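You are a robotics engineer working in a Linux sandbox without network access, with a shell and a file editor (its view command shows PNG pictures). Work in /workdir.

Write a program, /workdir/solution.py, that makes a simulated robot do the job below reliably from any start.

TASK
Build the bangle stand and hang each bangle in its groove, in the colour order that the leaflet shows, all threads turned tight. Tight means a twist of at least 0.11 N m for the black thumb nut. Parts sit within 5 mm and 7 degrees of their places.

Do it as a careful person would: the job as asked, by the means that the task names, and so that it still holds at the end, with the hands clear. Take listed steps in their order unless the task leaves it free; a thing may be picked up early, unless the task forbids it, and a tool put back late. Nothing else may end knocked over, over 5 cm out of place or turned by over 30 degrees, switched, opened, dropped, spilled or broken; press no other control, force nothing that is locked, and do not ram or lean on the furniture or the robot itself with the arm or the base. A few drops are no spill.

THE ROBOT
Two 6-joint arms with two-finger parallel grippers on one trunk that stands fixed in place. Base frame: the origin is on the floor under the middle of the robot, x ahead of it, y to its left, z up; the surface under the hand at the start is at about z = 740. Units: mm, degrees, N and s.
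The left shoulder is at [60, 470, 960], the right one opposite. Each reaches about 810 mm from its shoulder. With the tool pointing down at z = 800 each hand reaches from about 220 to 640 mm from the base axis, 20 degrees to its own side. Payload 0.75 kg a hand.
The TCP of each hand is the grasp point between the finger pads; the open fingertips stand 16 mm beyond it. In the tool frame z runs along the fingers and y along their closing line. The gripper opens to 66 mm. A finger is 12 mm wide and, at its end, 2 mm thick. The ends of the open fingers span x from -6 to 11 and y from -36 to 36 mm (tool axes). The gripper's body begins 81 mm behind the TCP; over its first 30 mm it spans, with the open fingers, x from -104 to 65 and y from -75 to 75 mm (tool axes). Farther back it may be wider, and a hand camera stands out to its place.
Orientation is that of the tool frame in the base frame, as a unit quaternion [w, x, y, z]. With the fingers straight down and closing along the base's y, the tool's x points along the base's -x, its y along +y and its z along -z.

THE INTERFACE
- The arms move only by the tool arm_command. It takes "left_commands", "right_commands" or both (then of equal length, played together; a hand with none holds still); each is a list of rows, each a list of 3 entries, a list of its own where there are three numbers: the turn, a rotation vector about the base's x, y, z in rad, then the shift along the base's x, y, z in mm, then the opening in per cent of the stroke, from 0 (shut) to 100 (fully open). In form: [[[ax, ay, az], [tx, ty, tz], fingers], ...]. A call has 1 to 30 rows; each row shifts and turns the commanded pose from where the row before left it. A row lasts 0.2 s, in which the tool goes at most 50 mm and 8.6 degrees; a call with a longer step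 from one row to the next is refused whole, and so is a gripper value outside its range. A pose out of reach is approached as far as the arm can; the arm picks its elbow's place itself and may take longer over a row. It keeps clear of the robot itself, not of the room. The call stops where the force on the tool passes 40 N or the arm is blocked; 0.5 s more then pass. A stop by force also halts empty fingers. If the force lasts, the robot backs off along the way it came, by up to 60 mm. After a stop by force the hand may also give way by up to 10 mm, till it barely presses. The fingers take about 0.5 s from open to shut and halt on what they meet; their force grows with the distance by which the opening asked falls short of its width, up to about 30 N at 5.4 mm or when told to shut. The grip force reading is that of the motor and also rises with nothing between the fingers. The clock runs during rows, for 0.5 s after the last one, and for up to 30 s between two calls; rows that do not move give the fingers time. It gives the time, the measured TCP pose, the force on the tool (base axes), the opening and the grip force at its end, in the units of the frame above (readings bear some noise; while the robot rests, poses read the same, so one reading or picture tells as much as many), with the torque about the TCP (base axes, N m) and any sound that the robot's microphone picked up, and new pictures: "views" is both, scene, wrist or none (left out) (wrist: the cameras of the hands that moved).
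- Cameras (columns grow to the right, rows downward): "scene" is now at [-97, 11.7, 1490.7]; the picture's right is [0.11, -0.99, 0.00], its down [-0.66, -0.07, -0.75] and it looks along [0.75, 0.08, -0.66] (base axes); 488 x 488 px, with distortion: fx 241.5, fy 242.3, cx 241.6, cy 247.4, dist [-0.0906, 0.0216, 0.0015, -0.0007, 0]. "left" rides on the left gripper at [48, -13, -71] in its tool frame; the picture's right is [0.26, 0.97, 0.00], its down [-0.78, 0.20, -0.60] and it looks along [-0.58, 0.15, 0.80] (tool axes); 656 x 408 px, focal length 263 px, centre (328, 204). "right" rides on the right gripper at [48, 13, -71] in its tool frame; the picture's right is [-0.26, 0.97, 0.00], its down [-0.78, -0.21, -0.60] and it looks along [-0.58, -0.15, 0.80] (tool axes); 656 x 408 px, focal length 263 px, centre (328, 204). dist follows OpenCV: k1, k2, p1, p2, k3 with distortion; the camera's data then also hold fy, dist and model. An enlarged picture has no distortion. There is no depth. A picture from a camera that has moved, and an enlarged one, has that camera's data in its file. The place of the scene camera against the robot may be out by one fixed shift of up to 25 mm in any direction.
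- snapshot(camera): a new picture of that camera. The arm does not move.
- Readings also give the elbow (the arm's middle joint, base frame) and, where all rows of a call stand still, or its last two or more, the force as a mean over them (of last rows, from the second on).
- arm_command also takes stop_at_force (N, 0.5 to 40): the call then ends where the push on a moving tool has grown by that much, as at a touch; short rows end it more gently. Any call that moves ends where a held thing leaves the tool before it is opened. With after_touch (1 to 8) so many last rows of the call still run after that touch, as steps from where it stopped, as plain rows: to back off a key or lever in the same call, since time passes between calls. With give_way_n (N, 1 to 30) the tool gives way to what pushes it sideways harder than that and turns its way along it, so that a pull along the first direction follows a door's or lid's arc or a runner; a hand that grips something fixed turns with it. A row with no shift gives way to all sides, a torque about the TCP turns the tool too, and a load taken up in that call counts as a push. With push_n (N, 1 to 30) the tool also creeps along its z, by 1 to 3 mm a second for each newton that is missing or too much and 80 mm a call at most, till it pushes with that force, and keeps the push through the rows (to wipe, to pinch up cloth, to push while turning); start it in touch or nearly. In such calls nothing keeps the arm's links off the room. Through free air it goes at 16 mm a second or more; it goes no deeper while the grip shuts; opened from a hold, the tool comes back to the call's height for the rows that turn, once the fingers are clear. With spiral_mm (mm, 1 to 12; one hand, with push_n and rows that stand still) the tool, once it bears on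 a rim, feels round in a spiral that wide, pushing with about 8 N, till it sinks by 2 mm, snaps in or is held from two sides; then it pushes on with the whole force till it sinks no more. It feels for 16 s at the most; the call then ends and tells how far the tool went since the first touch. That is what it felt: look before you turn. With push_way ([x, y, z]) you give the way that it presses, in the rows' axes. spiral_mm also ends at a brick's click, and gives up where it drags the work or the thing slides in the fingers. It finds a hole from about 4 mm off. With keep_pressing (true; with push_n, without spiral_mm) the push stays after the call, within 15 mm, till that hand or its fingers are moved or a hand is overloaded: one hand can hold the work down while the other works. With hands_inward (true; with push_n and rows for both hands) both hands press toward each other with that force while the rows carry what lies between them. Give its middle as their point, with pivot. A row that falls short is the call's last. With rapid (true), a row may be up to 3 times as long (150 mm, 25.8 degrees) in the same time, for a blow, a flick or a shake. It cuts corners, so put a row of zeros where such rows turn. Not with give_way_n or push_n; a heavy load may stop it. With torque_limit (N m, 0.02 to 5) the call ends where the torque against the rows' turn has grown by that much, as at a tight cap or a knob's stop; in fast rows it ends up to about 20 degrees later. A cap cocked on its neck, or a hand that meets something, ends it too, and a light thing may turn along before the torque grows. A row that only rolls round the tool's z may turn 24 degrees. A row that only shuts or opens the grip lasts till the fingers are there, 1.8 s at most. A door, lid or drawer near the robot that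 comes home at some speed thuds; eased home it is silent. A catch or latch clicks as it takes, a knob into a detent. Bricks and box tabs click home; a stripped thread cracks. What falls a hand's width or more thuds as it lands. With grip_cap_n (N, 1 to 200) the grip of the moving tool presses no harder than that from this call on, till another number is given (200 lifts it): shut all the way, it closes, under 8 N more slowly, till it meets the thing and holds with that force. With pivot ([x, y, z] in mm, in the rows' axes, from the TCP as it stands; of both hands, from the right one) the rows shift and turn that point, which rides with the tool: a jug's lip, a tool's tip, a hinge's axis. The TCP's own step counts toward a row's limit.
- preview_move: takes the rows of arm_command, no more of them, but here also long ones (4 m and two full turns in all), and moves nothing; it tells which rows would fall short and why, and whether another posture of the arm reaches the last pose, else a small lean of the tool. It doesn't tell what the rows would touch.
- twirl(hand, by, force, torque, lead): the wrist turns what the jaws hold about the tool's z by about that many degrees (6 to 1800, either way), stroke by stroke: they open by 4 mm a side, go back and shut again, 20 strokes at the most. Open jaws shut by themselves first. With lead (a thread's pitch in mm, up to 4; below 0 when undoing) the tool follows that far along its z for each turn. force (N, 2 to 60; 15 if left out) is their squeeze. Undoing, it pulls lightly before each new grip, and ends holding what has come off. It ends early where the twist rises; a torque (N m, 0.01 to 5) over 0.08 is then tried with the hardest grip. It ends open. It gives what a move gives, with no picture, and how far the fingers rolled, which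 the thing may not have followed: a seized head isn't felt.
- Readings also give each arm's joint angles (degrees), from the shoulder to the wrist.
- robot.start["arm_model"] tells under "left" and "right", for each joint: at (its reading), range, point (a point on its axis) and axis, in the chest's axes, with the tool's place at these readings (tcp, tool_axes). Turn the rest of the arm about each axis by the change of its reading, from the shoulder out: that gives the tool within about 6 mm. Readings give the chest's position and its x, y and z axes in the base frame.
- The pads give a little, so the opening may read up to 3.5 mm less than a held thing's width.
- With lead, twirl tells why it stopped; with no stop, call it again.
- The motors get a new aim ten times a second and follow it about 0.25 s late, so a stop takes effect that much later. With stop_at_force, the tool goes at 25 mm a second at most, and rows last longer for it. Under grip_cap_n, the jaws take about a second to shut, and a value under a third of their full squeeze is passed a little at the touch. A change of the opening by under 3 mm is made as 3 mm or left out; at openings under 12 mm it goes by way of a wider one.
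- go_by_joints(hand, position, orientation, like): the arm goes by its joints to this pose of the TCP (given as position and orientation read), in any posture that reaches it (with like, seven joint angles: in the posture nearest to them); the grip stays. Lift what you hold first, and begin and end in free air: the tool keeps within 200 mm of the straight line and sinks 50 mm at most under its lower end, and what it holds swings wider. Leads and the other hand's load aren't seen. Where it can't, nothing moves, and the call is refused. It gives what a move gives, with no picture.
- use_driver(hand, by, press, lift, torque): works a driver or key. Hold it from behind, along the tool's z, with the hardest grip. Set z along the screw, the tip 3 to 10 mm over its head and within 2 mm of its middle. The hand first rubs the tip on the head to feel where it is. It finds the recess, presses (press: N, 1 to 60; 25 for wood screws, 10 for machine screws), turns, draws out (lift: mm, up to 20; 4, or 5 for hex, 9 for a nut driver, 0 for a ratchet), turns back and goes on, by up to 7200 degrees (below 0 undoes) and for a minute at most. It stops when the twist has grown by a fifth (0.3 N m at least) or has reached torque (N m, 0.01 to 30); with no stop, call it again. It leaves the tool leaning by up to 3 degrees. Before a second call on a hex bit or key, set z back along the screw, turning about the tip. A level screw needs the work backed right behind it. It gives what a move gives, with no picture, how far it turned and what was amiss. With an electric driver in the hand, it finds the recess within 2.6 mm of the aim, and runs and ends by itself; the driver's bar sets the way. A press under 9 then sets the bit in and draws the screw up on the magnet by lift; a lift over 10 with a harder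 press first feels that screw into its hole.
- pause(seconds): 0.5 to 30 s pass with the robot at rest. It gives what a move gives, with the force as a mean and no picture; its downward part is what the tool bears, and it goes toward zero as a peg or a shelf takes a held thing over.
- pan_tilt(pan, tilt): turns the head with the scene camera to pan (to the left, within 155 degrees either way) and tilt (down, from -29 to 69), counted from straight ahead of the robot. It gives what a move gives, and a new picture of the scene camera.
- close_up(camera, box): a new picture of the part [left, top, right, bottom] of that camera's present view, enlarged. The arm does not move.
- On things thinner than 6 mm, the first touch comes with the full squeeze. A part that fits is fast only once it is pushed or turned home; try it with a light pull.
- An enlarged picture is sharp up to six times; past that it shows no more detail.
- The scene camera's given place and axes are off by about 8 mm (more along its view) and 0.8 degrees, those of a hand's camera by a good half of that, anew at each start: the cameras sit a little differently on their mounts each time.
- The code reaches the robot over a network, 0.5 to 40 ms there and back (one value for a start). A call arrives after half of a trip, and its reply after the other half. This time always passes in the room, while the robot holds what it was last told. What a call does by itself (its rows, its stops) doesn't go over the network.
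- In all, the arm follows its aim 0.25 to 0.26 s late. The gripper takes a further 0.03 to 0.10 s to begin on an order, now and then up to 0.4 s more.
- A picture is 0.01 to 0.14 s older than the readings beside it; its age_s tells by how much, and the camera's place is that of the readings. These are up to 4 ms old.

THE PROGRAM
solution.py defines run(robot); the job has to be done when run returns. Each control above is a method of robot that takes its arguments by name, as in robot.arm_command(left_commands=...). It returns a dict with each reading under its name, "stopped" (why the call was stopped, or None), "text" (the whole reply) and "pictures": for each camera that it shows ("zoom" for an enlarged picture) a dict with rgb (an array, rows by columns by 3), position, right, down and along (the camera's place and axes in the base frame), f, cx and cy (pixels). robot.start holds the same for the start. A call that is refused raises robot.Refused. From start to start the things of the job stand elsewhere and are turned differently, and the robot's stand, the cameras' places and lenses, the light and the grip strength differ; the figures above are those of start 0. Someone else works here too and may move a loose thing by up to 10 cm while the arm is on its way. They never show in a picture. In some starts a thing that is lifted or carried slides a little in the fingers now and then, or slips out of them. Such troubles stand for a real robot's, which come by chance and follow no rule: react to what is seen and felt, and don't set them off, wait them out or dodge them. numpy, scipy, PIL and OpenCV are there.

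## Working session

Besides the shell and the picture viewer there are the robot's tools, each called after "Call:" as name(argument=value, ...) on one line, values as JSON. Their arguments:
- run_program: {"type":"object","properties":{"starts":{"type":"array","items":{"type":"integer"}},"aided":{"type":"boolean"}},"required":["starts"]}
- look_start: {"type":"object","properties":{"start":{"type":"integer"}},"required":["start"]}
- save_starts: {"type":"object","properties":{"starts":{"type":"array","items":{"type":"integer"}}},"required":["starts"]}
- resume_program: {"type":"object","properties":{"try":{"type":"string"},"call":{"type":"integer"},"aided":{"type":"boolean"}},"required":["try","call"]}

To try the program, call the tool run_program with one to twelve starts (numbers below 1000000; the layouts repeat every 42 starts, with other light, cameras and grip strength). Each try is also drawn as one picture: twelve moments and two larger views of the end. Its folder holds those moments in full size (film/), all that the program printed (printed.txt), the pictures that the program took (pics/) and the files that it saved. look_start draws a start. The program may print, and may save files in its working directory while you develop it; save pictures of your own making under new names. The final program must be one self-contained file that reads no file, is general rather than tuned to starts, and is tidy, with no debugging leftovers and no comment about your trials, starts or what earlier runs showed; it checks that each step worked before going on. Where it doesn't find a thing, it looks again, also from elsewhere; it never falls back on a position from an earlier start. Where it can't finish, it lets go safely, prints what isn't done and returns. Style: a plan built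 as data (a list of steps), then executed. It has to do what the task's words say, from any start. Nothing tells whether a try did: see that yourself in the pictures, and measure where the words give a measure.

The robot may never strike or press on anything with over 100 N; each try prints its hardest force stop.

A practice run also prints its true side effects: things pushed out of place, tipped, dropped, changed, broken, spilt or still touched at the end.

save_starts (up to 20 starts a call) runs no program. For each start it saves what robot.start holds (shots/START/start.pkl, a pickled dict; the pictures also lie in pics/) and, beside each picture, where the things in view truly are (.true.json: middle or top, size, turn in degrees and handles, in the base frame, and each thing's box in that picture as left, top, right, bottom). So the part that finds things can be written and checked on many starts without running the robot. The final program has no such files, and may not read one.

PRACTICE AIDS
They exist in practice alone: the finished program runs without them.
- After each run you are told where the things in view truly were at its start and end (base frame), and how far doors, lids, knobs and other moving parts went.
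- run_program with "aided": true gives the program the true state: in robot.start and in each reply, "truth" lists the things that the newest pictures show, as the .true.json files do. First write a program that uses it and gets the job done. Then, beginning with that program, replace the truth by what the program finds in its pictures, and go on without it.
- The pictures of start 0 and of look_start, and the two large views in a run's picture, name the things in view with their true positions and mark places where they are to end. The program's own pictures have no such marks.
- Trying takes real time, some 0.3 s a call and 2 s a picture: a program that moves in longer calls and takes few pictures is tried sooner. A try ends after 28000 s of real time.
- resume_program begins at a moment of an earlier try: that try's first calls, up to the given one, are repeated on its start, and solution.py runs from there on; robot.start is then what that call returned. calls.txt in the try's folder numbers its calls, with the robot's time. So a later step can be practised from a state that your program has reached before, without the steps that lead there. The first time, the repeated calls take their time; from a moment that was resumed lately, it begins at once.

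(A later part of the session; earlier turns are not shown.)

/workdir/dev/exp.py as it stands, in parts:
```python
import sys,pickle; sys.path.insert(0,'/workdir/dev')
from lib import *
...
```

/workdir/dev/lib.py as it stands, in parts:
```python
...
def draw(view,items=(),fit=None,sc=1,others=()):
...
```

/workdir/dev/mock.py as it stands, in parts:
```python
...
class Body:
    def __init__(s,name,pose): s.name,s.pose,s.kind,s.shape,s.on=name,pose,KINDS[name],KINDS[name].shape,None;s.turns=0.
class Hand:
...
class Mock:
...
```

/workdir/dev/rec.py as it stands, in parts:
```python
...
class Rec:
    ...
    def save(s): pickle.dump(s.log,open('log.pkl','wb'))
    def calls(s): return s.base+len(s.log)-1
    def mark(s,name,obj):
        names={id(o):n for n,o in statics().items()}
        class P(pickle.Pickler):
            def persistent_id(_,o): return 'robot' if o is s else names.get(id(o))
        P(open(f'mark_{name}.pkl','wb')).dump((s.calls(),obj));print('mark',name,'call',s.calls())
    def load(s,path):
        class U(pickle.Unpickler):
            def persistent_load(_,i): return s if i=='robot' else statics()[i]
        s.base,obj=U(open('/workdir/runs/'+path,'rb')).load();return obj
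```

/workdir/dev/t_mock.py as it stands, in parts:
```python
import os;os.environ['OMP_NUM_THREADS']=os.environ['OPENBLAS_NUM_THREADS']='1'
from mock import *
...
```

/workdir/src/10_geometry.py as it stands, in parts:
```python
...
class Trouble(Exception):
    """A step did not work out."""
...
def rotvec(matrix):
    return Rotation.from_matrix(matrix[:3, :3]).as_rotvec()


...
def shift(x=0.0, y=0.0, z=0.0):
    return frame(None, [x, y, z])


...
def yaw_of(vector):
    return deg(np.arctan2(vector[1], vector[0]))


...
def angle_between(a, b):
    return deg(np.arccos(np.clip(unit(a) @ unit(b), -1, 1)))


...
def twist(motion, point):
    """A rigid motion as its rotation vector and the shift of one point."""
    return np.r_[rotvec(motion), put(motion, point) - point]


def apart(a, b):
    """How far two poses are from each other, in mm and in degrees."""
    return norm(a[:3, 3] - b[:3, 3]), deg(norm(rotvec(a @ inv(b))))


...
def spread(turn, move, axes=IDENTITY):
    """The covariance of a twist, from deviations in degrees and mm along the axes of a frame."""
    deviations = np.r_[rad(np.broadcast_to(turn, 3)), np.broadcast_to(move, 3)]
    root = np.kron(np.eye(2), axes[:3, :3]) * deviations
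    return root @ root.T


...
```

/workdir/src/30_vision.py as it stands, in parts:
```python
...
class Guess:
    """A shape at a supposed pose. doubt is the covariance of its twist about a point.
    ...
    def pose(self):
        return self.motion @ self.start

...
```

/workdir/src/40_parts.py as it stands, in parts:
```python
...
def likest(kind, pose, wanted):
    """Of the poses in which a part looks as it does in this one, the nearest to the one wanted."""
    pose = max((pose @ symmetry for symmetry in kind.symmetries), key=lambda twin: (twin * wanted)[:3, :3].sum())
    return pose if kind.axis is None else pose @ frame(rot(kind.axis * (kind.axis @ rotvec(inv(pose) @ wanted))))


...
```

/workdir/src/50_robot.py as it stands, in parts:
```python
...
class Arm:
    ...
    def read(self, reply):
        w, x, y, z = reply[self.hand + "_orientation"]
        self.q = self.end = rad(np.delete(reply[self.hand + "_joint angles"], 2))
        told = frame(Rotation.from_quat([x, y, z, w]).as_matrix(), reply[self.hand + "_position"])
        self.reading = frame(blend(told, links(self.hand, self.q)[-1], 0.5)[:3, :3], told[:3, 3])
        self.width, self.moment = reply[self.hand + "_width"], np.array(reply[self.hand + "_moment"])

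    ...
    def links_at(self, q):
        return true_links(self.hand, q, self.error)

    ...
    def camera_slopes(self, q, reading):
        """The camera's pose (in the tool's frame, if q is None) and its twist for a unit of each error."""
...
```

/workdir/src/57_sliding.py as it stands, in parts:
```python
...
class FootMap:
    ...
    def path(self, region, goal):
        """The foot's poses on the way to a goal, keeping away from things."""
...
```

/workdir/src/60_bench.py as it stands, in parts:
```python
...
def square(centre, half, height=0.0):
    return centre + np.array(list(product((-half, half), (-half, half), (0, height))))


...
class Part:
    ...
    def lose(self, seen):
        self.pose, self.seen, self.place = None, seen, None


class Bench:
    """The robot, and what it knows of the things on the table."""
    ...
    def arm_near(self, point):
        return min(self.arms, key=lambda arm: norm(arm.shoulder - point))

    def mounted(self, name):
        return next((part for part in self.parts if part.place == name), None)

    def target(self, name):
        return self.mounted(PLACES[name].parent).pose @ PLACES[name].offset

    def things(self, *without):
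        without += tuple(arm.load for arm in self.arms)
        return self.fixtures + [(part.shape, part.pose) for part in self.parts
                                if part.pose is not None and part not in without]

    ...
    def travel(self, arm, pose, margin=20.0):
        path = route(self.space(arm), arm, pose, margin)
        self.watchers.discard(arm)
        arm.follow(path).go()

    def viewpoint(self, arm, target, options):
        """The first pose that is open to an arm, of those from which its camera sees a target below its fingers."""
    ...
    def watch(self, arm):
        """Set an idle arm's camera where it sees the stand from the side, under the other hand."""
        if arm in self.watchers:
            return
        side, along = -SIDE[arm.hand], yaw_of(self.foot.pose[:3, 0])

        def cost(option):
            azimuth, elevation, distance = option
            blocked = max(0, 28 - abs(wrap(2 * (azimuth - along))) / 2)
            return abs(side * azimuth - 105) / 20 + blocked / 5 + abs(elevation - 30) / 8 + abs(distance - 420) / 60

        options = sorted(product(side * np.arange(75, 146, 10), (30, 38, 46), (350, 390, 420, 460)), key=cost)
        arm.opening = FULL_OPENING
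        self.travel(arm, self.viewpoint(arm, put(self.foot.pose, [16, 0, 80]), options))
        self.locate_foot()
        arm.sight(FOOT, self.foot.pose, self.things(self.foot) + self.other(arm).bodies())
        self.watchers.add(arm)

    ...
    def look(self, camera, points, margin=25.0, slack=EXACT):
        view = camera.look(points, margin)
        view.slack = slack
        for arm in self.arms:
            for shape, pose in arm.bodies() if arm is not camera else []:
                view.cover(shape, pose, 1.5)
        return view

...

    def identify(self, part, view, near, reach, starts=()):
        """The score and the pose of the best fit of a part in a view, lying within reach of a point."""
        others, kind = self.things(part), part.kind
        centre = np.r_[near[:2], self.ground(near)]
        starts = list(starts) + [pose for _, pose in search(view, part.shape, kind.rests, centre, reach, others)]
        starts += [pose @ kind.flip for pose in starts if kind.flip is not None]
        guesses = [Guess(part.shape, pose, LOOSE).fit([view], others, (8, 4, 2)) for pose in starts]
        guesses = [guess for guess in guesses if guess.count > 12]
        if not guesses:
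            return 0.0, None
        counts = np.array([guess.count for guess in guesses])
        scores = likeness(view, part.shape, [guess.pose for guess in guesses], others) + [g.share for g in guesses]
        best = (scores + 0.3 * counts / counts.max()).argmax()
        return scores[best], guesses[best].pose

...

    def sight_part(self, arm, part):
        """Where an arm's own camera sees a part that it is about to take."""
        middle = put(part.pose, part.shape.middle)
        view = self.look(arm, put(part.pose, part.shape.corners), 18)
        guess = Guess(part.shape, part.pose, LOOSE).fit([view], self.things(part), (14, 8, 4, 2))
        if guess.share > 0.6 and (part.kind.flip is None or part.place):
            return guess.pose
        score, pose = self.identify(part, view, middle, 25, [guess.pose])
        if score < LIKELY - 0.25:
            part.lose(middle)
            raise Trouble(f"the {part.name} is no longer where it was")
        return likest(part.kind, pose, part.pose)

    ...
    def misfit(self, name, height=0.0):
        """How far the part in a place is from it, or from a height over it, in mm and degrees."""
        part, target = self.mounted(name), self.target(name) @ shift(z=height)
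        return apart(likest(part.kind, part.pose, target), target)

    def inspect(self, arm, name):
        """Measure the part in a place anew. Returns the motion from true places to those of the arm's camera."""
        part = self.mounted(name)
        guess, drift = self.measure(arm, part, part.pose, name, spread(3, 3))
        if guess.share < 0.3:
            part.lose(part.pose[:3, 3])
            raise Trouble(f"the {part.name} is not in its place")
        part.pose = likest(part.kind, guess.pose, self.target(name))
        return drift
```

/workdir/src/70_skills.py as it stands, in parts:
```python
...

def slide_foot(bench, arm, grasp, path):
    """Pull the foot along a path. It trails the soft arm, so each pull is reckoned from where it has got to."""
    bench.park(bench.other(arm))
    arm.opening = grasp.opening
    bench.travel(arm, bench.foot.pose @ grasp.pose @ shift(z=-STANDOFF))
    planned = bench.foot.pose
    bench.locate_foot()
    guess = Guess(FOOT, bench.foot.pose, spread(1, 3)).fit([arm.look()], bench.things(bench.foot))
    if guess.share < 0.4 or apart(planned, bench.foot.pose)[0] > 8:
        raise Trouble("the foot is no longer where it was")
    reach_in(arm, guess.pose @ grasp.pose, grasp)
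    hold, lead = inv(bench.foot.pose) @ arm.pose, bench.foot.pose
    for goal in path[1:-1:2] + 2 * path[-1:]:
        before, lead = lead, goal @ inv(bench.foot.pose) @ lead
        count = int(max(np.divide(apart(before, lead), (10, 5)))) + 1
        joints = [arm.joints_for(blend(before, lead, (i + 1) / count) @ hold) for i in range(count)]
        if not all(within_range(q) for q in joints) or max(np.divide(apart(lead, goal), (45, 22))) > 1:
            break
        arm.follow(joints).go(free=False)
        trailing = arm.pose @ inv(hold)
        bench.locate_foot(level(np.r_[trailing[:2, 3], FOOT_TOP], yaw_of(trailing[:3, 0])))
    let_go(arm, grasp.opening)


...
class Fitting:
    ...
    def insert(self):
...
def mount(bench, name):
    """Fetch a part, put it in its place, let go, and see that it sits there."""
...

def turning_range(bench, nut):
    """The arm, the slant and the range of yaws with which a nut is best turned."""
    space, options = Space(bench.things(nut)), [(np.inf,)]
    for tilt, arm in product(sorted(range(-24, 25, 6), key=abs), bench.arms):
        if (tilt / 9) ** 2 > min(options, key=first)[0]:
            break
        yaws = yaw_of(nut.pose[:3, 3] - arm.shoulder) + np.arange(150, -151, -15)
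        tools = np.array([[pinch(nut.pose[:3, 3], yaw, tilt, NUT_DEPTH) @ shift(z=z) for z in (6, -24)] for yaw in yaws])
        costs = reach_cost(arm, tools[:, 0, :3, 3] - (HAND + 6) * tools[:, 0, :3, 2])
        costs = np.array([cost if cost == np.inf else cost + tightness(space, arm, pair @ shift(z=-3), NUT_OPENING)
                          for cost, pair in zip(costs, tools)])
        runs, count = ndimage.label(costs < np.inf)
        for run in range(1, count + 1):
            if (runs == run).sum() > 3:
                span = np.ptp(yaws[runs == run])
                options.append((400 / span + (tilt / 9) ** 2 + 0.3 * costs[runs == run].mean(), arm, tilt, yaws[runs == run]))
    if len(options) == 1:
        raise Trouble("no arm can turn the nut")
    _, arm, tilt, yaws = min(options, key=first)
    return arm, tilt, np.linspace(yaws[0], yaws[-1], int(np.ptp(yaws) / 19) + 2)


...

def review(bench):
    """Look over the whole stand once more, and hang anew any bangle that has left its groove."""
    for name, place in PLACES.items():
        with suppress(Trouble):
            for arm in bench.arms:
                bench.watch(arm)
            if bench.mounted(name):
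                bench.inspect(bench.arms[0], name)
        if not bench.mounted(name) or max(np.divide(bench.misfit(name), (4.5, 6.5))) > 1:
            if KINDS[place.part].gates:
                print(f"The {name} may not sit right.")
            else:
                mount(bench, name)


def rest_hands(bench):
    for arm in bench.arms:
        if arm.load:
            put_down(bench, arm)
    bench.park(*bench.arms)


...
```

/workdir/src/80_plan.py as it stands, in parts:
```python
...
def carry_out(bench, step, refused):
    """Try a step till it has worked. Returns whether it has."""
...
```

```bash
cd /workdir; python - <<'E'
p='src/60_bench.py';s=open(p).read()
s=s.replace('''        if guess.share < 0.3:
            part.lose(part.pose[:3, 3])
            raise Trouble(f"the {part.name} is not in its place")
        part.pose = likest''','''        if guess.share < 0.3 and not self.glimpse(arm, part):
            part.lose(part.pose[:3, 3])
            raise Trouble(f"the {part.name} is not in its place")
        if guess.share < 0.3:
            return IDENTITY
        part.pose = likest''')
s=s.replace('''    def inspect(self, arm, name):''','''    def glimpse(self, arm, part):
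        """Whether a part shows near where it should be, when looked at from close by."""
        middle = put(part.pose, part.shape.middle)
        azimuths = yaw_of(arm.shoulder - middle) + np.array([0, -35, 35, -70, 70])
        self.travel(arm, self.viewpoint(arm, middle, product(azimuths, (55, 40, 70), (200, 260, 330))))
        view = self.look(arm, put(part.pose, part.shape.corners), 30)
        guesses = [Guess(part.shape, part.pose @ shift(y=y), spread(5, 5)).fit([view], self.things(part), (14, 8, 4, 2))
                   for y in (0, -10, 10, -20, 20)]
        best = max(guesses, key=lambda guess: guess.count)
        part.pose = best.pose if best.share > 0.4 else part.pose
        return best.share > 0.4

    def inspect(self, arm, name):''')
open(p,'w').write(s)
p='src/70_skills.py';s=open(p).read()
a=s.index('def review(bench):');b=s.index('def rest_hands')
s=s[:a]+'''def review(bench):
    """Look over the bangles once more, and hang anew any that has left its groove."""
    for name, place in PLACES.items():
        if not KINDS[place.part].gates:
            if bench.mounted(name):
                for arm in bench.arms:
                    bench.watch(arm)
                bench.inspect(bench.arm_near(bench.target(name)[:3, 3]), name)
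            if not bench.mounted(name) or max(np.divide(bench.misfit(name), (4.5, 6.5))) > 1:
                mount(bench, name)


'''+s[b:]
open(p,'w').write(s)
E
cat > dev/trial.py <<'E'
"dev: runs the plan with logging"
import sys,os,time,pickle,traceback;sys.path.insert(0,'/workdir/dev')
os.environ['OMP_NUM_THREADS']=os.environ['OPENBLAS_NUM_THREADS']='1'
import lib
from lib import *
from rec import Rec
cv2.setNumThreads(1)
S={'rb':None,'n':0,'step':'','matches':[]}
def say(*a): print(f"  {S['rb'].calls():4d}",*a,flush=True)
def r1(v): return np.round(np.asarray(v,float),1).tolist()
def name_of(shape): return next((n for n,k in KINDS.items() if k.shape is shape),'?')
def wrapm(cls,name):
    def deco(f):
        old=getattr(cls,name);setattr(cls,name,lambda *a,**k:f(old,*a,**k))
    return deco
@wrapm(View,'__init__')
def _(old,self,p,pose,white): old(self,p,pose,white);self.call=S['rb'].calls();self.meta=({k:p[k] for k in('f','cx','cy')},white)
@wrapm(lib,'match')
def _(old,guesses,views,others=(),reaches=(12,6,3,2)):
    d=old(guesses,views,others,reaches);S['last']=(guesses,views,others,d)
    S['matches'].append((S['step'],sys._getframe(2).f_code.co_name,[(name_of(g.shape),g.start,g.doubt,g.about,g.pose,g.share,g.count) for g in guesses],[(v.call,v.meta,v.pose,v.slack,np.packbits(v.blind[::4,::4])) for v in views],[(name_of(s),p) for s,p in others if name_of(s)!='?'],reaches,d))
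    return d
def overlay(tag):
    guesses,views,others,d=S['last'];ims=[]
    for v,m in zip(views,d):
        items=[(g.shape,m@g.pose) for g in guesses];ims.append(cv2.resize(draw(v,items,others=[(s,m@p) for s,p in others]),None,fx=408/v.size[1],fy=408/v.size[1],interpolation=cv2.INTER_AREA))
    cv2.imwrite(f"o{S['rb'].calls():04d}_{tag}.jpg",np.hstack(ims),[1,88])
@wrapm(Bench,'measure')
def _(old,self,arm,part,pose,name,doubt):
    g,d=old(self,arm,part,pose,name,doubt);G,_,_,D=S['last'];T=self.target(name);rel=inv(T)@likest(part.kind,g.pose,T)
    say('measure',[(round(x.share,2),int(x.count)) for x in G],'chg',r1(apart(g.pose,pose)),'at',r1(rel[:3,3]),r1(deg(rotvec(rel))),'drift',[r1(norm(put(m,g.about)-g.about)) for m in D],'par',r1(apart(G[1].pose,G[1].start)));overlay(name.replace(' ','_'));return g,d
@wrapm(Bench,'sight_part')
def _(old,self,arm,part):
    P=part.pose;seen=old(self,arm,part);G,V,O,D=S['last'];g=Guess(part.shape,seen,EXACT).fit(V,O,(2,))
    say('sight_part',r1(put(seen,part.shape.middle)-put(P,part.shape.middle)),r1(apart(seen,P)[1]),round(g.share,2),g.count);overlay('take');return seen
@wrapm(Bench,'find')
def _(old,self,part,cam,c,reach):
    r=old(self,part,cam,c,reach);say('find',part.name,r1(c),r and (r1(part.pose[:3,3]),r1(part.pose[2,:3])));return r
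@wrapm(Bench,'identify')
def _(old,self,part,view,near,reach,starts=()):
    r=old(self,part,view,near,reach,starts);say('  identify',part.name,r1(near),round(r[0],2));return r
@wrapm(Bench,'locate_foot')
def _(old,self,expected=None):
    P=self.foot.pose;old(self,expected);g=S['last'][0][0]
    if self.foot.pose is not P or g.share<.6: say('foot',r1(self.foot.pose[:2,3]),r1(yaw_of(self.foot.pose[:3,0])),round(g.share,2),'vs expected',r1(apart(self.foot.pose,P if expected is None else expected)))
@wrapm(Arm,'sight')
def _(old,self,*a):
    P=self.pose;ok=old(self,*a);g=S['last'][0][0];res=[]
    for q,rd,m,i in self.sights:
        c,_=self.camera_slopes(q,rd);res.append(r1(apart(m,c)))
    say('sight',self.hand,ok,round(g.share,2),g.count,'chg',r1(apart(P,self.pose)),'res',res if len(res)>7 else res[-1:]);return ok
@wrapm(Arm,'settle')
def _(old,self,pose,point=None,**k):
    c=S['rb'].calls();local=np.zeros(3) if point is None else put(inv(pose),point);m0=twist(pose@inv(self.pose),put(self.pose,local))
    ok=old(self,pose,point,**k);m=twist(pose@inv(self.pose),put(self.pose,local))
    if S['rb'].calls()>c: say('settle',r1(-m0[3:]),'->',r1(-m[3:]),r1(deg(norm(m[:3]))),'n',S['rb'].calls()-c,'' if ok else 'NO')
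    return ok
@wrapm(Arm,'go')
def _(old,self,free=True,**o):
    r=old(self,free,**o)
    if o.get('rapid') and not free: say('stroke w',self.width,'Mz',self.moment[2],'off',r1((self.pose-self.links_at(S['end']) [-1])[:3,3]))
    return r
@wrapm(Arm,'follow')
def _(old,self,path,rapid=False): S['end']=path[-1];return old(self,path,rapid)
@wrapm(Arm,'grip')
def _(old,self,*a): w=old(self,*a);say('grip',w);return w
@wrapm(Bench,'travel')
def _(old,self,arm,pose,*a):
    t=time.process_time();old(self,arm,pose,*a);say('travel',arm.hand,r1(pose[:3,3]),'tilt',round(angle_between(pose[:3,2],-EZ)),'q',deg(arm.q).round().astype(int).tolist(),'off',r1((arm.pose-pose)[:3,3]))
@wrapm(lib,'slide_foot')
def _(old,bench,arm,grasp,path):
    say('slide',arm.hand,r1(grasp.pose[:3,3]),'to',r1(path[-1][:2,3]),r1(yaw_of(path[-1][:3,0])),len(path));old(bench,arm,grasp,path)
@wrapm(lib,'turning_range')
def _(old,bench,nut): r=old(bench,nut);say('turning',r[0].hand,r[1],r1(r[2][[0,-1]]));return r
def picture(b,tag):
    v=b.head.look(np.vstack([square(p[:3,3],140) for s,p in b.fixtures if s is TRAY]),0);cv2.imwrite(f'{tag}.jpg',draw(v,[t for t in b.things() if t[0] is not RACK],sc=2.5))
def trial(steps=None,mark=None,attempts=3,budget=4500):
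    def run(robot):
        rb=S['rb']=Rec(robot);t0=time.time();lib.ATTEMPTS=attempts
        b=rb.load(mark) if mark else Bench(rb)
        try:
            for i,st in enumerate(PLAN+[LAST_STEP]):
                if steps and not steps(i,st): continue
                S['step']=st.title;t=next(r['t'] for _,_,r in rb.log[::-1] if 't' in r);print(f'== {i} {st.title} (call {rb.calls()}, sim {t:.0f}, real {time.time()-t0:.0f}, cpu {time.process_time():.0f})',flush=True)
                ok=carry_out(b,st,robot.Refused)
                if st.action is survey and ok: picture(b,'survey')
                if not ok or time.time()-t0>budget: print('GAVE UP' if not ok else 'OUT OF TIME');break
                rb.mark(str(i),b)
        except Exception: traceback.print_exc(file=sys.stdout)
        finally: rb.save();pickle.dump(S['matches'],open('matches.pkl','wb'))
        print('real',round(time.time()-t0))
    return run
E
sed -i "s/;print('mark',name,'call',s.calls())//" dev/rec.py
cat > solution.py <<'E'
import sys; sys.path.insert(0,'/workdir/dev')
from trial import trial
run=trial(budget=1500)
E
mkdir -p /tmp/mt; cd /tmp/mt; rm -f *; cat > /tmp/mt.py <<'E'
import sys;sys.path.insert(0,'/workdir/dev')
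from trial import *
from mock import Mock
m=Mock(int(sys.argv[1]),0,True)
trial(steps=lambda i,s:i<8)(m)
E
timeout 500 python /tmp/mt.py 6 2>&1 | cut -c1-200 | tail -n 110; ls
```

```text
== 0 take the hands out of the view (call 0, sim 0, real 0, cpu 2)
== 1 find the foot (call 2, sim 5, real 0, cpu 2)
== 2 find the parts (call 4, sim 5, real 0, cpu 2)
    12   identify long roll [557.0, 260.5, 760.0] 1.84
    12 find long roll [587.0, 258.0, 748.0] ([553.6, 258.9, 763.4], [0.0, -0.0, 1.0])
    14   identify long roll [487.0, 185.5, 760.0] 1.87
    14 find long roll [587.0, 258.0, 748.0] ([483.6, 183.5, 762.7], [0.0, -0.0, 1.0])
    16   identify short roll [634.5, 218.0, 760.0] 1.73
    16 find short roll [587.0, 258.0, 748.0] ([630.7, 216.5, 763.1], [0.0, -0.0, 1.0])
    18   identify nut [471.5, -345.0, 754.8] 1.92
    18 find nut [595.5, -324.0, 748.0] ([469.5, -344.7, 756.3], [-0.0, -0.0, 1.0])
    20   identify nut [690.5, -312.0, 754.8] 1.77
    20 find nut [595.5, -324.0, 748.0] ([686.7, -311.3, 756.4], [-0.0, 0.0, 1.0])
    22   identify nut [434.5, -200.0, 754.8] 1.66
    22 find nut [595.5, -324.0, 748.0] ([439.0, -202.9, 750.5], [-0.0, 1.0, 0.0])
== 3 calibrate the left arm (call 23, sim 5, real 7, cpu 8)
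    24 travel left [451.2, 99.2, 1010.0] tilt 0 q [43, 43, 34, 0, 104, -1] off [0.4, 0.3, -1.1]
    30 sight left True 1.0 306 chg [23.0, 2.2] res [[0.1, 0.0]]
    31 travel left [524.1, 128.0, 960.0] tilt 12 q [31, 47, 34, 10, 96, -79] off [-0.7, -0.2, -0.8]
    33 sight left True 1.0 253 chg [0.4, 0.3] res [[0.8, 0.1]]
    34 travel left [528.6, 22.2, 900.0] tilt 30 q [42, 42, 60, 0, 48, -4] off [0.2, 0.1, 0.9]
    36 sight left True 1.0 224 chg [1.0, 0.1] res [[0.2, 0.0]]
    37 travel left [349.5, -8.6, 990.0] tilt 20 q [65, 43, 37, -22, 99, 86] off [0.6, 0.5, 2.2]
    39 sight left True 1.0 155 chg [0.5, 0.1] res [[0.2, 0.0]]
    40 travel left [290.0, 440.0, 1060.0] tilt 0 q [5, -26, 114, -2, 91, 3] off [-0.4, -0.4, -0.3]
== 4 calibrate the right arm (call 40, sim 20, real 10, cpu 12)
    41 travel right [500.5, -161.2, 1010.0] tilt 0 q [35, 42, 35, 0, 103, -1] off [-0.2, 0.2, -0.4]
    47 sight right True 1.0 202 chg [22.6, 2.2] res [[0.5, 0.1]]
    48 travel right [463.6, -80.6, 960.0] tilt 12 q [46, 46, 37, -14, 94, 73] off [0.3, -0.0, 0.3]
    50 sight right True 1.0 180 chg [2.1, 0.6] res [[0.5, 0.1]]
    51 travel right [488.2, -197.0, 930.0] tilt 22 q [26, 53, 33, 12, 112, 42] off [-0.5, -0.1, -0.3]
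    53 sight right True 1.0 100 chg [0.8, 0.3] res [[0.3, 0.1]]
    54 travel right [515.9, -149.8, 900.0] tilt 30 q [33, 28, 86, 1, 37, -6] off [0.5, 0.0, 1.9]
    56 sight right True 1.0 198 chg [0.5, 0.3] res [[0.2, 0.0]]
    57 travel right [462.1, -153.0, 960.0] tilt 20 q [42, 50, 33, -18, 112, -54] off [0.0, -0.2, -1.0]
    59 sight right True 1.0 186 chg [0.1, 0.1] res [[0.2, 0.0]]
    60 travel right [560.6, -279.9, 990.0] tilt 20 q [13, 43, 39, 18, 100, -92] off [0.1, 0.3, 0.7]
    62 sight right True 1.0 276 chg [0.2, 0.1] res [[3.0, 1.7], [1.1, 0.6], [1.2, 0.2], [0.2, 0.0], [1.7, 0.3], [0.2, 0.0], [0.1, 0.0], [0.1, 0.0]]
    63 travel right [494.9, -162.7, 900.0] tilt 10 q [35, 53, 37, -6, 101, -22] off [-0.1, -0.4, -1.5]
    65 sight right True 1.0 198 chg [0.2, 0.0] res [[3.0, 1.8], [1.1, 0.6], [1.3, 0.2], [0.1, 0.0], [1.8, 0.3], [0.1, 0.0], [0.2, 0.0], [0.1, 0.0], [0.2, 0.0]]
    66 travel right [290.0, -430.0, 1060.0] tilt 0 q [9, -21, 111, -3, 91, 8] off [0.0, -0.2, 0.1]
== 5 set the foot where both arms reach it (call 66, sim 43, real 16, cpu 17)
    67 slide right [-96.1, -5.1, 8.7] to [562.9, -69.7] 31.6 4
    68 travel right [507.3, -89.2, 816.2] tilt 15 q [35, 54, 51, 11, 68, 118] off [-0.1, -0.2, -0.5]
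   MOCK 48 [] right fingers hits ['foot'] DEEP
    73 grip 47.0
    75 foot [589.5, -76.5] 12.0 1.0 vs expected [0.4, 0.0]
    77 foot [564.8, -75.6] 31.4 1.0 vs expected [0.5, 0.0]
    79 foot [563.1, -74.4] 32.3 1.0 vs expected [0.4, 0.0]
    82 slide right [-96.1, -2.7, 9.0] to [423.1, -54.4] 84.8 20
    83 travel right [483.3, -128.0, 818.0] tilt 0 q [38, 50, 57, -2, 74, 94] off [0.7, -0.0, 0.5]
   MOCK 58 [] right fingers hits ['foot']
    88 settle [1.6, -0.5, 0.6] -> [0.1, -0.1, 0.6] 0.4 n 1 
    89 grip 47.0
    91 foot [551.3, -62.4] 36.8 0.99 vs expected [0.2, 0.1]
    93 foot [543.4, -44.2] 52.6 1.0 vs expected [0.1, 0.0]
    95 foot [555.8, -47.9] 69.9 0.99 vs expected [0.3, 0.1]
    97 foot [551.4, -60.7] 84.9 1.0 vs expected [0.3, 0.0]
    99 foot [534.2, -66.1] 88.0 1.0 vs expected [0.3, 0.0]
   101 foot [502.2, -67.1] 87.6 0.99 vs expected [0.4, 0.0]
   103 foot [479.8, -63.6] 80.3 1.0 vs expected [0.4, 0.0]
   105 foot [464.5, -57.0] 76.1 1.0 vs expected [0.4, 0.0]
   107 foot [445.4, -51.9] 74.9 1.0 vs expected [0.4, 0.0]
   109 foot [422.6, -54.0] 80.8 1.0 vs expected [0.5, 0.0]
   111 foot [417.6, -54.7] 83.9 0.98 vs expected [0.4, 0.0]
== 6 put the sign in its place (call 114, sim 75, real 23, cpu 24)
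   115 travel left [312.4, 220.6, 1036.3] tilt 44 q [30, -25, 128, 33, 43, -56] off [-0.2, 0.1, 1.0]
   117 sight left True 0.94 262 chg [1.8, 0.2] res [[0.4, 0.0]]
   118 travel right [677.4, -403.3, 839.0] tilt 25 q [1, 52, 54, 14, 56, 86] off [0.2, -0.3, -0.8]
   119 sight_part [-0.2, -0.4, 0.1] 0.2 0.98 97
   122 grip 3.2
   124 grip 3.2
   126 travel right [411.9, -159.7, 832.9] tilt 15 q [36, 41, 72, 8, 79, 37] off [1.0, -0.6, 0.4]
   130 measure [(np.float64(0.98), 280), (np.float64(0.93), 214)] chg [0.7, 0.5] at [-1.5, -1.5, 30.4] [-0.3, 0.4, 0.2] drift [0.3, 0.4, 0.3] par [0.5, 0.0]
   134 measure [(np.float64(1.0), 279), (np.float64(0.92), 213)] chg [0.4, 0.3] at [-0.4, -0.0, 13.2] [0.2, -0.0, -0.3] drift [0.4, 0.2, 0.7] par [0.2, 0.0]
   140 settle [0.0, -0.4, 1.7] -> [0.0, -0.3, 1.7] 0.5 n 6 NO
   141 settle [0.0, -0.3, 8.2] -> [-0.2, -0.2, -0.1] 0.4 n 1 
   146 measure [(np.float64(1.0), 164), (np.float64(0.92), 217)] chg [0.3, 0.2] at [-0.2, -0.2, -0.0] [-0.1, 0.2, 0.3] drift [0.4, 0.2, 0.4] par [0.1, 0.1]
   151 measure [(np.float64(0.98), 292), (np.float64(0.94), 258)] chg [0.1, 0.0] at [-0.1, 0.0, -0.1] [-0.0, -0.0, 0.0] drift [0.3, 0.3, 0.4] par [0.0, 0.0]
== 7 put the short post in its place (call 151, sim 102, real 28, cpu 29)
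   152 travel right [269.2, -275.2, 1036.3] tilt 44 q [29, -37, 137, 24, 43, -41] off [-0.1, 0.1, -0.2]
   154 sight right True 1.0 241 chg [0.6, 0.1] res [[3.0, 1.8], [1.1, 0.6], [1.3, 0.2], [0.1, 0.0], [1.8, 0.3], [0.2, 0.0], [0.2, 0.0], [0.1, 0.0], [0.2, 0.0], [0.1, 0.0]]
   155 travel left [648.5, 190.4, 835.7] tilt 50 q [31, 45, 76, -66, 28, 82] off [0.8, 1.6, -0.2]
   156 sight_part [-0.1, 0.7, -0.3] 0.3 0.7 69
   159 grip 15.2
   162 travel left [411.6, -111.2, 841.1] tilt 50 q [48, 54, 58, 53, 44, -82] off [0.4, 0.5, 0.0]
   166 measure [(np.float64(0.71), 168), (np.float64(0.96), 404)] chg [1.0, 0.5] at [1.6, -0.4, 38.0] [0.1, -0.5, 0.0] drift [0.8, 0.4, 0.1] par [0.1, 0.0]
   170 measure [(np.float64(0.77), 170), (np.float64(0.98), 374)] chg [0.1, 0.1] at [0.1, -0.7, 22.4] [0.0, 0.1, 0.1] drift [0.9, 0.4, 0.1] par [0.0, 0.0]
   171 settle [0.7, -0.0, 2.9] -> [-0.0, -0.1, -0.1] 0.2 n 1 
   172 settle [-0.0, -0.1, 6.4] -> [-0.0, 0.1, 0.4] 0.2 n 1 
   177 measure [(np.float64(0.75), 107), (np.float64(0.96), 323)] chg [0.1, 0.2] at [0.0, 0.2, -0.0] [0.0, -0.2, -0.2] drift [0.9, 0.3, 0.1] par [0.0, 0.0]
   182 measure [(np.float64(0.76), 292), (np.float64(0.98), 377)] chg [0.1, 1.4] at [-0.1, 0.1, 0.0] [0.7, -1.0, -0.6] drift [0.8, 0.4, 0.1] par [0.0, 0.0]
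real 34
log.pkl
mark_0.pkl
mark_1.pkl
mark_2.pkl
mark_3.pkl
mark_4.pkl
mark_5.pkl
mark_6.pkl
mark_7.pkl
matches.pkl
o0119_take.jpg
o0130_sign.jpg
o0134_sign.jpg
o0146_sign.jpg
o0151_sign.jpg
o0156_take.jpg
o0166_short_post.jpg
o0170_short_post.jpg
o0177_short_post.jpg
o0182_short_post.jpg
survey.jpg
```

```bash
cd /workdir; ls; wc -l src/*.py dev/*.py; cat solution.py; cat dev/trial.py
```

```text
dev
old
pics
runs
shots
solution.py
src
start0
   125 src/10_geometry.py
    68 src/20_kinematics.py
   200 src/25_solids.py
   327 src/30_vision.py
   211 src/40_parts.py
   282 src/50_robot.py
   149 src/55_planning.py
   125 src/57_sliding.py
   276 src/60_bench.py
   456 src/70_skills.py
    48 src/80_plan.py
    17 dev/data.py
    27 dev/exp.py
    18 dev/io_.py
    38 dev/kin.py
    39 dev/lib.py
   260 dev/mock.py
    37 dev/rec.py
    19 dev/t_mock.py
    27 dev/t_parts.py
     8 dev/t_plan.py
    27 dev/t_survey.py
    92 dev/trial.py
   110 dev/vis.py
  2986 total
import sys; sys.path.insert(0,'/workdir/dev')
from trial import trial
run=trial(budget=1500)
"dev: runs the plan with logging"
import sys,os,time,pickle,traceback;sys.path.insert(0,'/workdir/dev')
os.environ['OMP_NUM_THREADS']=os.environ['OPENBLAS_NUM_THREADS']='1'
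import lib
from lib import *
from rec import Rec
cv2.setNumThreads(1)
S={'rb':None,'n':0,'step':'','matches':[]}
def say(*a): print(f"  {S['rb'].calls():4d}",*a,flush=True)
def r1(v): return np.round(np.asarray(v,float),1).tolist()
def name_of(shape): return next((n for n,k in KINDS.items() if k.shape is shape),'?')
def wrapm(cls,name):
    def deco(f):
        old=getattr(cls,name);setattr(cls,name,lambda *a,**k:f(old,*a,**k))
    return deco
@wrapm(View,'__init__')
def _(old,self,p,pose,white): old(self,p,pose,white);self.call=S['rb'].calls();self.meta=({k:p[k] for k in('f','cx','cy')},white)
@wrapm(lib,'match')
def _(old,guesses,views,others=(),reaches=(12,6,3,2)):
    d=old(guesses,views,others,reaches);S['last']=(guesses,views,others,d)
    S['matches'].append((S['step'],sys._getframe(2).f_code.co_name,[(name_of(g.shape),g.start,g.doubt,g.about,g.pose,g.share,g.count) for g in guesses],[(v.call,v.meta,v.pose,v.slack,np.packbits(v.blind[::4,::4])) for v in views],[(name_of(s),p) for s,p in others if name_of(s)!='?'],reaches,d))
    return d
def overlay(tag):
    guesses,views,others,d=S['last'];ims=[]
    for v,m in zip(views,d):
        items=[(g.shape,m@g.pose) for g in guesses];ims.append(cv2.resize(draw(v,items,others=[(s,m@p) for s,p in others]),None,fx=408/v.size[1],fy=408/v.size[1],interpolation=cv2.INTER_AREA))
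    cv2.imwrite(f"o{S['rb'].calls():04d}_{tag}.jpg",np.hstack(ims),[1,88])
@wrapm(Bench,'measure')
def _(old,self,arm,part,pose,name,doubt):
    g,d=old(self,arm,part,pose,name,doubt);G,_,_,D=S['last'];T=self.target(name);rel=inv(T)@likest(part.kind,g.pose,T)
    say('measure',[(round(x.share,2),int(x.count)) for x in G],'chg',r1(apart(g.pose,pose)),'at',r1(rel[:3,3]),r1(deg(rotvec(rel))),'drift',[r1(norm(put(m,g.about)-g.about)) for m in D],'par',r1(apart(G[1].pose,G[1].start)));overlay(name.replace(' ','_'));return g,d
@wrapm(Bench,'sight_part')
def _(old,self,arm,part):
    P=part.pose;seen=old(self,arm,part);G,V,O,D=S['last'];g=Guess(part.shape,seen,EXACT).fit(V,O,(2,))
    say('sight_part',r1(put(seen,part.shape.middle)-put(P,part.shape.middle)),r1(apart(seen,P)[1]),round(g.share,2),g.count);overlay('take');return seen
@wrapm(Bench,'find')
def _(old,self,part,cam,c,reach):
    r=old(self,part,cam,c,reach);say('find',part.name,r1(c),r and (r1(part.pose[:3,3]),r1(part.pose[2,:3])));return r
@wrapm(Bench,'identify')
def _(old,self,part,view,near,reach,starts=()):
    r=old(self,part,view,near,reach,starts);say('  identify',part.name,r1(near),round(r[0],2));return r
@wrapm(Bench,'locate_foot')
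def _(old,self,expected=None):
    P=self.foot.pose;old(self,expected);g=S['last'][0][0]
    if self.foot.pose is not P or g.share<.6: say('foot',r1(self.foot.pose[:2,3]),r1(yaw_of(self.foot.pose[:3,0])),round(g.share,2),'vs expected',r1(apart(self.foot.pose,P if expected is None else expected)))
@wrapm(Arm,'sight')
def _(old,self,*a):
    P=self.pose;ok=old(self,*a);g=S['last'][0][0];res=[]
    for q,rd,m,i in self.sights:
        c,_=self.camera_slopes(q,rd);res.append(r1(apart(m,c)))
    say('sight',self.hand,ok,round(g.share,2),g.count,'chg',r1(apart(P,self.pose)),'res',res if len(res)>7 else res[-1:]);return ok
@wrapm(Arm,'settle')
def _(old,self,pose,point=None,**k):
    c=S['rb'].calls();local=np.zeros(3) if point is None else put(inv(pose),point);m0=twist(pose@inv(self.pose),put(self.pose,local))
    ok=old(self,pose,point,**k);m=twist(pose@inv(self.pose),put(self.pose,local))
    if S['rb'].calls()>c: say('settle',r1(-m0[3:]),'->',r1(-m[3:]),r1(deg(norm(m[:3]))),'n',S['rb'].calls()-c,'' if ok else 'NO')
    return ok
@wrapm(Arm,'go')
def _(old,self,free=True,**o):
    r=old(self,free,**o)
    if o.get('rapid') and not free: say('stroke w',self.width,'Mz',self.moment[2],'off',r1((self.pose-self.links_at(S['end']) [-1])[:3,3]))
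    return r
@wrapm(Arm,'follow')
def _(old,self,path,rapid=False): S['end']=path[-1];return old(self,path,rapid)
@wrapm(Arm,'grip')
def _(old,self,*a): w=old(self,*a);say('grip',w);return w
@wrapm(Bench,'travel')
def _(old,self,arm,pose,*a):
    t=time.process_time();old(self,arm,pose,*a);say('travel',arm.hand,r1(pose[:3,3]),'tilt',round(angle_between(pose[:3,2],-EZ)),'q',deg(arm.q).round().astype(int).tolist(),'off',r1((arm.pose-pose)[:3,3]))
@wrapm(lib,'slide_foot')
def _(old,bench,arm,grasp,path):
    say('slide',arm.hand,r1(grasp.pose[:3,3]),'to',r1(path[-1][:2,3]),r1(yaw_of(path[-1][:3,0])),len(path));old(bench,arm,grasp,path)
@wrapm(lib,'turning_range')
def _(old,bench,nut): r=old(bench,nut);say('turning',r[0].hand,r[1],r1(r[2][[0,-1]]));return r
def picture(b,tag):
    v=b.head.look(np.vstack([square(p[:3,3],140) for s,p in b.fixtures if s is TRAY]),0);cv2.imwrite(f'{tag}.jpg',draw(v,[t for t in b.things() if t[0] is not RACK],sc=2.5))
def trial(steps=None,mark=None,attempts=3,budget=4500):
    def run(robot):
        rb=S['rb']=Rec(robot);t0=time.time();lib.ATTEMPTS=attempts
        b=rb.load(mark) if mark else Bench(rb)
        try:
            for i,st in enumerate(PLAN+[LAST_STEP]):
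                if steps and not steps(i,st): continue
                S['step']=st.title;t=next(r['t'] for _,_,r in rb.log[::-1] if 't' in r);print(f'== {i} {st.title} (call {rb.calls()}, sim {t:.0f}, real {time.time()-t0:.0f}, cpu {time.process_time():.0f})',flush=True)
                ok=carry_out(b,st,robot.Refused)
                if st.action is survey and ok: picture(b,'survey')
                if not ok or time.time()-t0>budget: print('GAVE UP' if not ok else 'OUT OF TIME');break
                rb.mark(str(i),b)
        except Exception: traceback.print_exc(file=sys.stdout)
        finally: rb.save();pickle.dump(S['matches'],open('matches.pkl','wb'))
        print('real',round(time.time()-t0))
    return run
```

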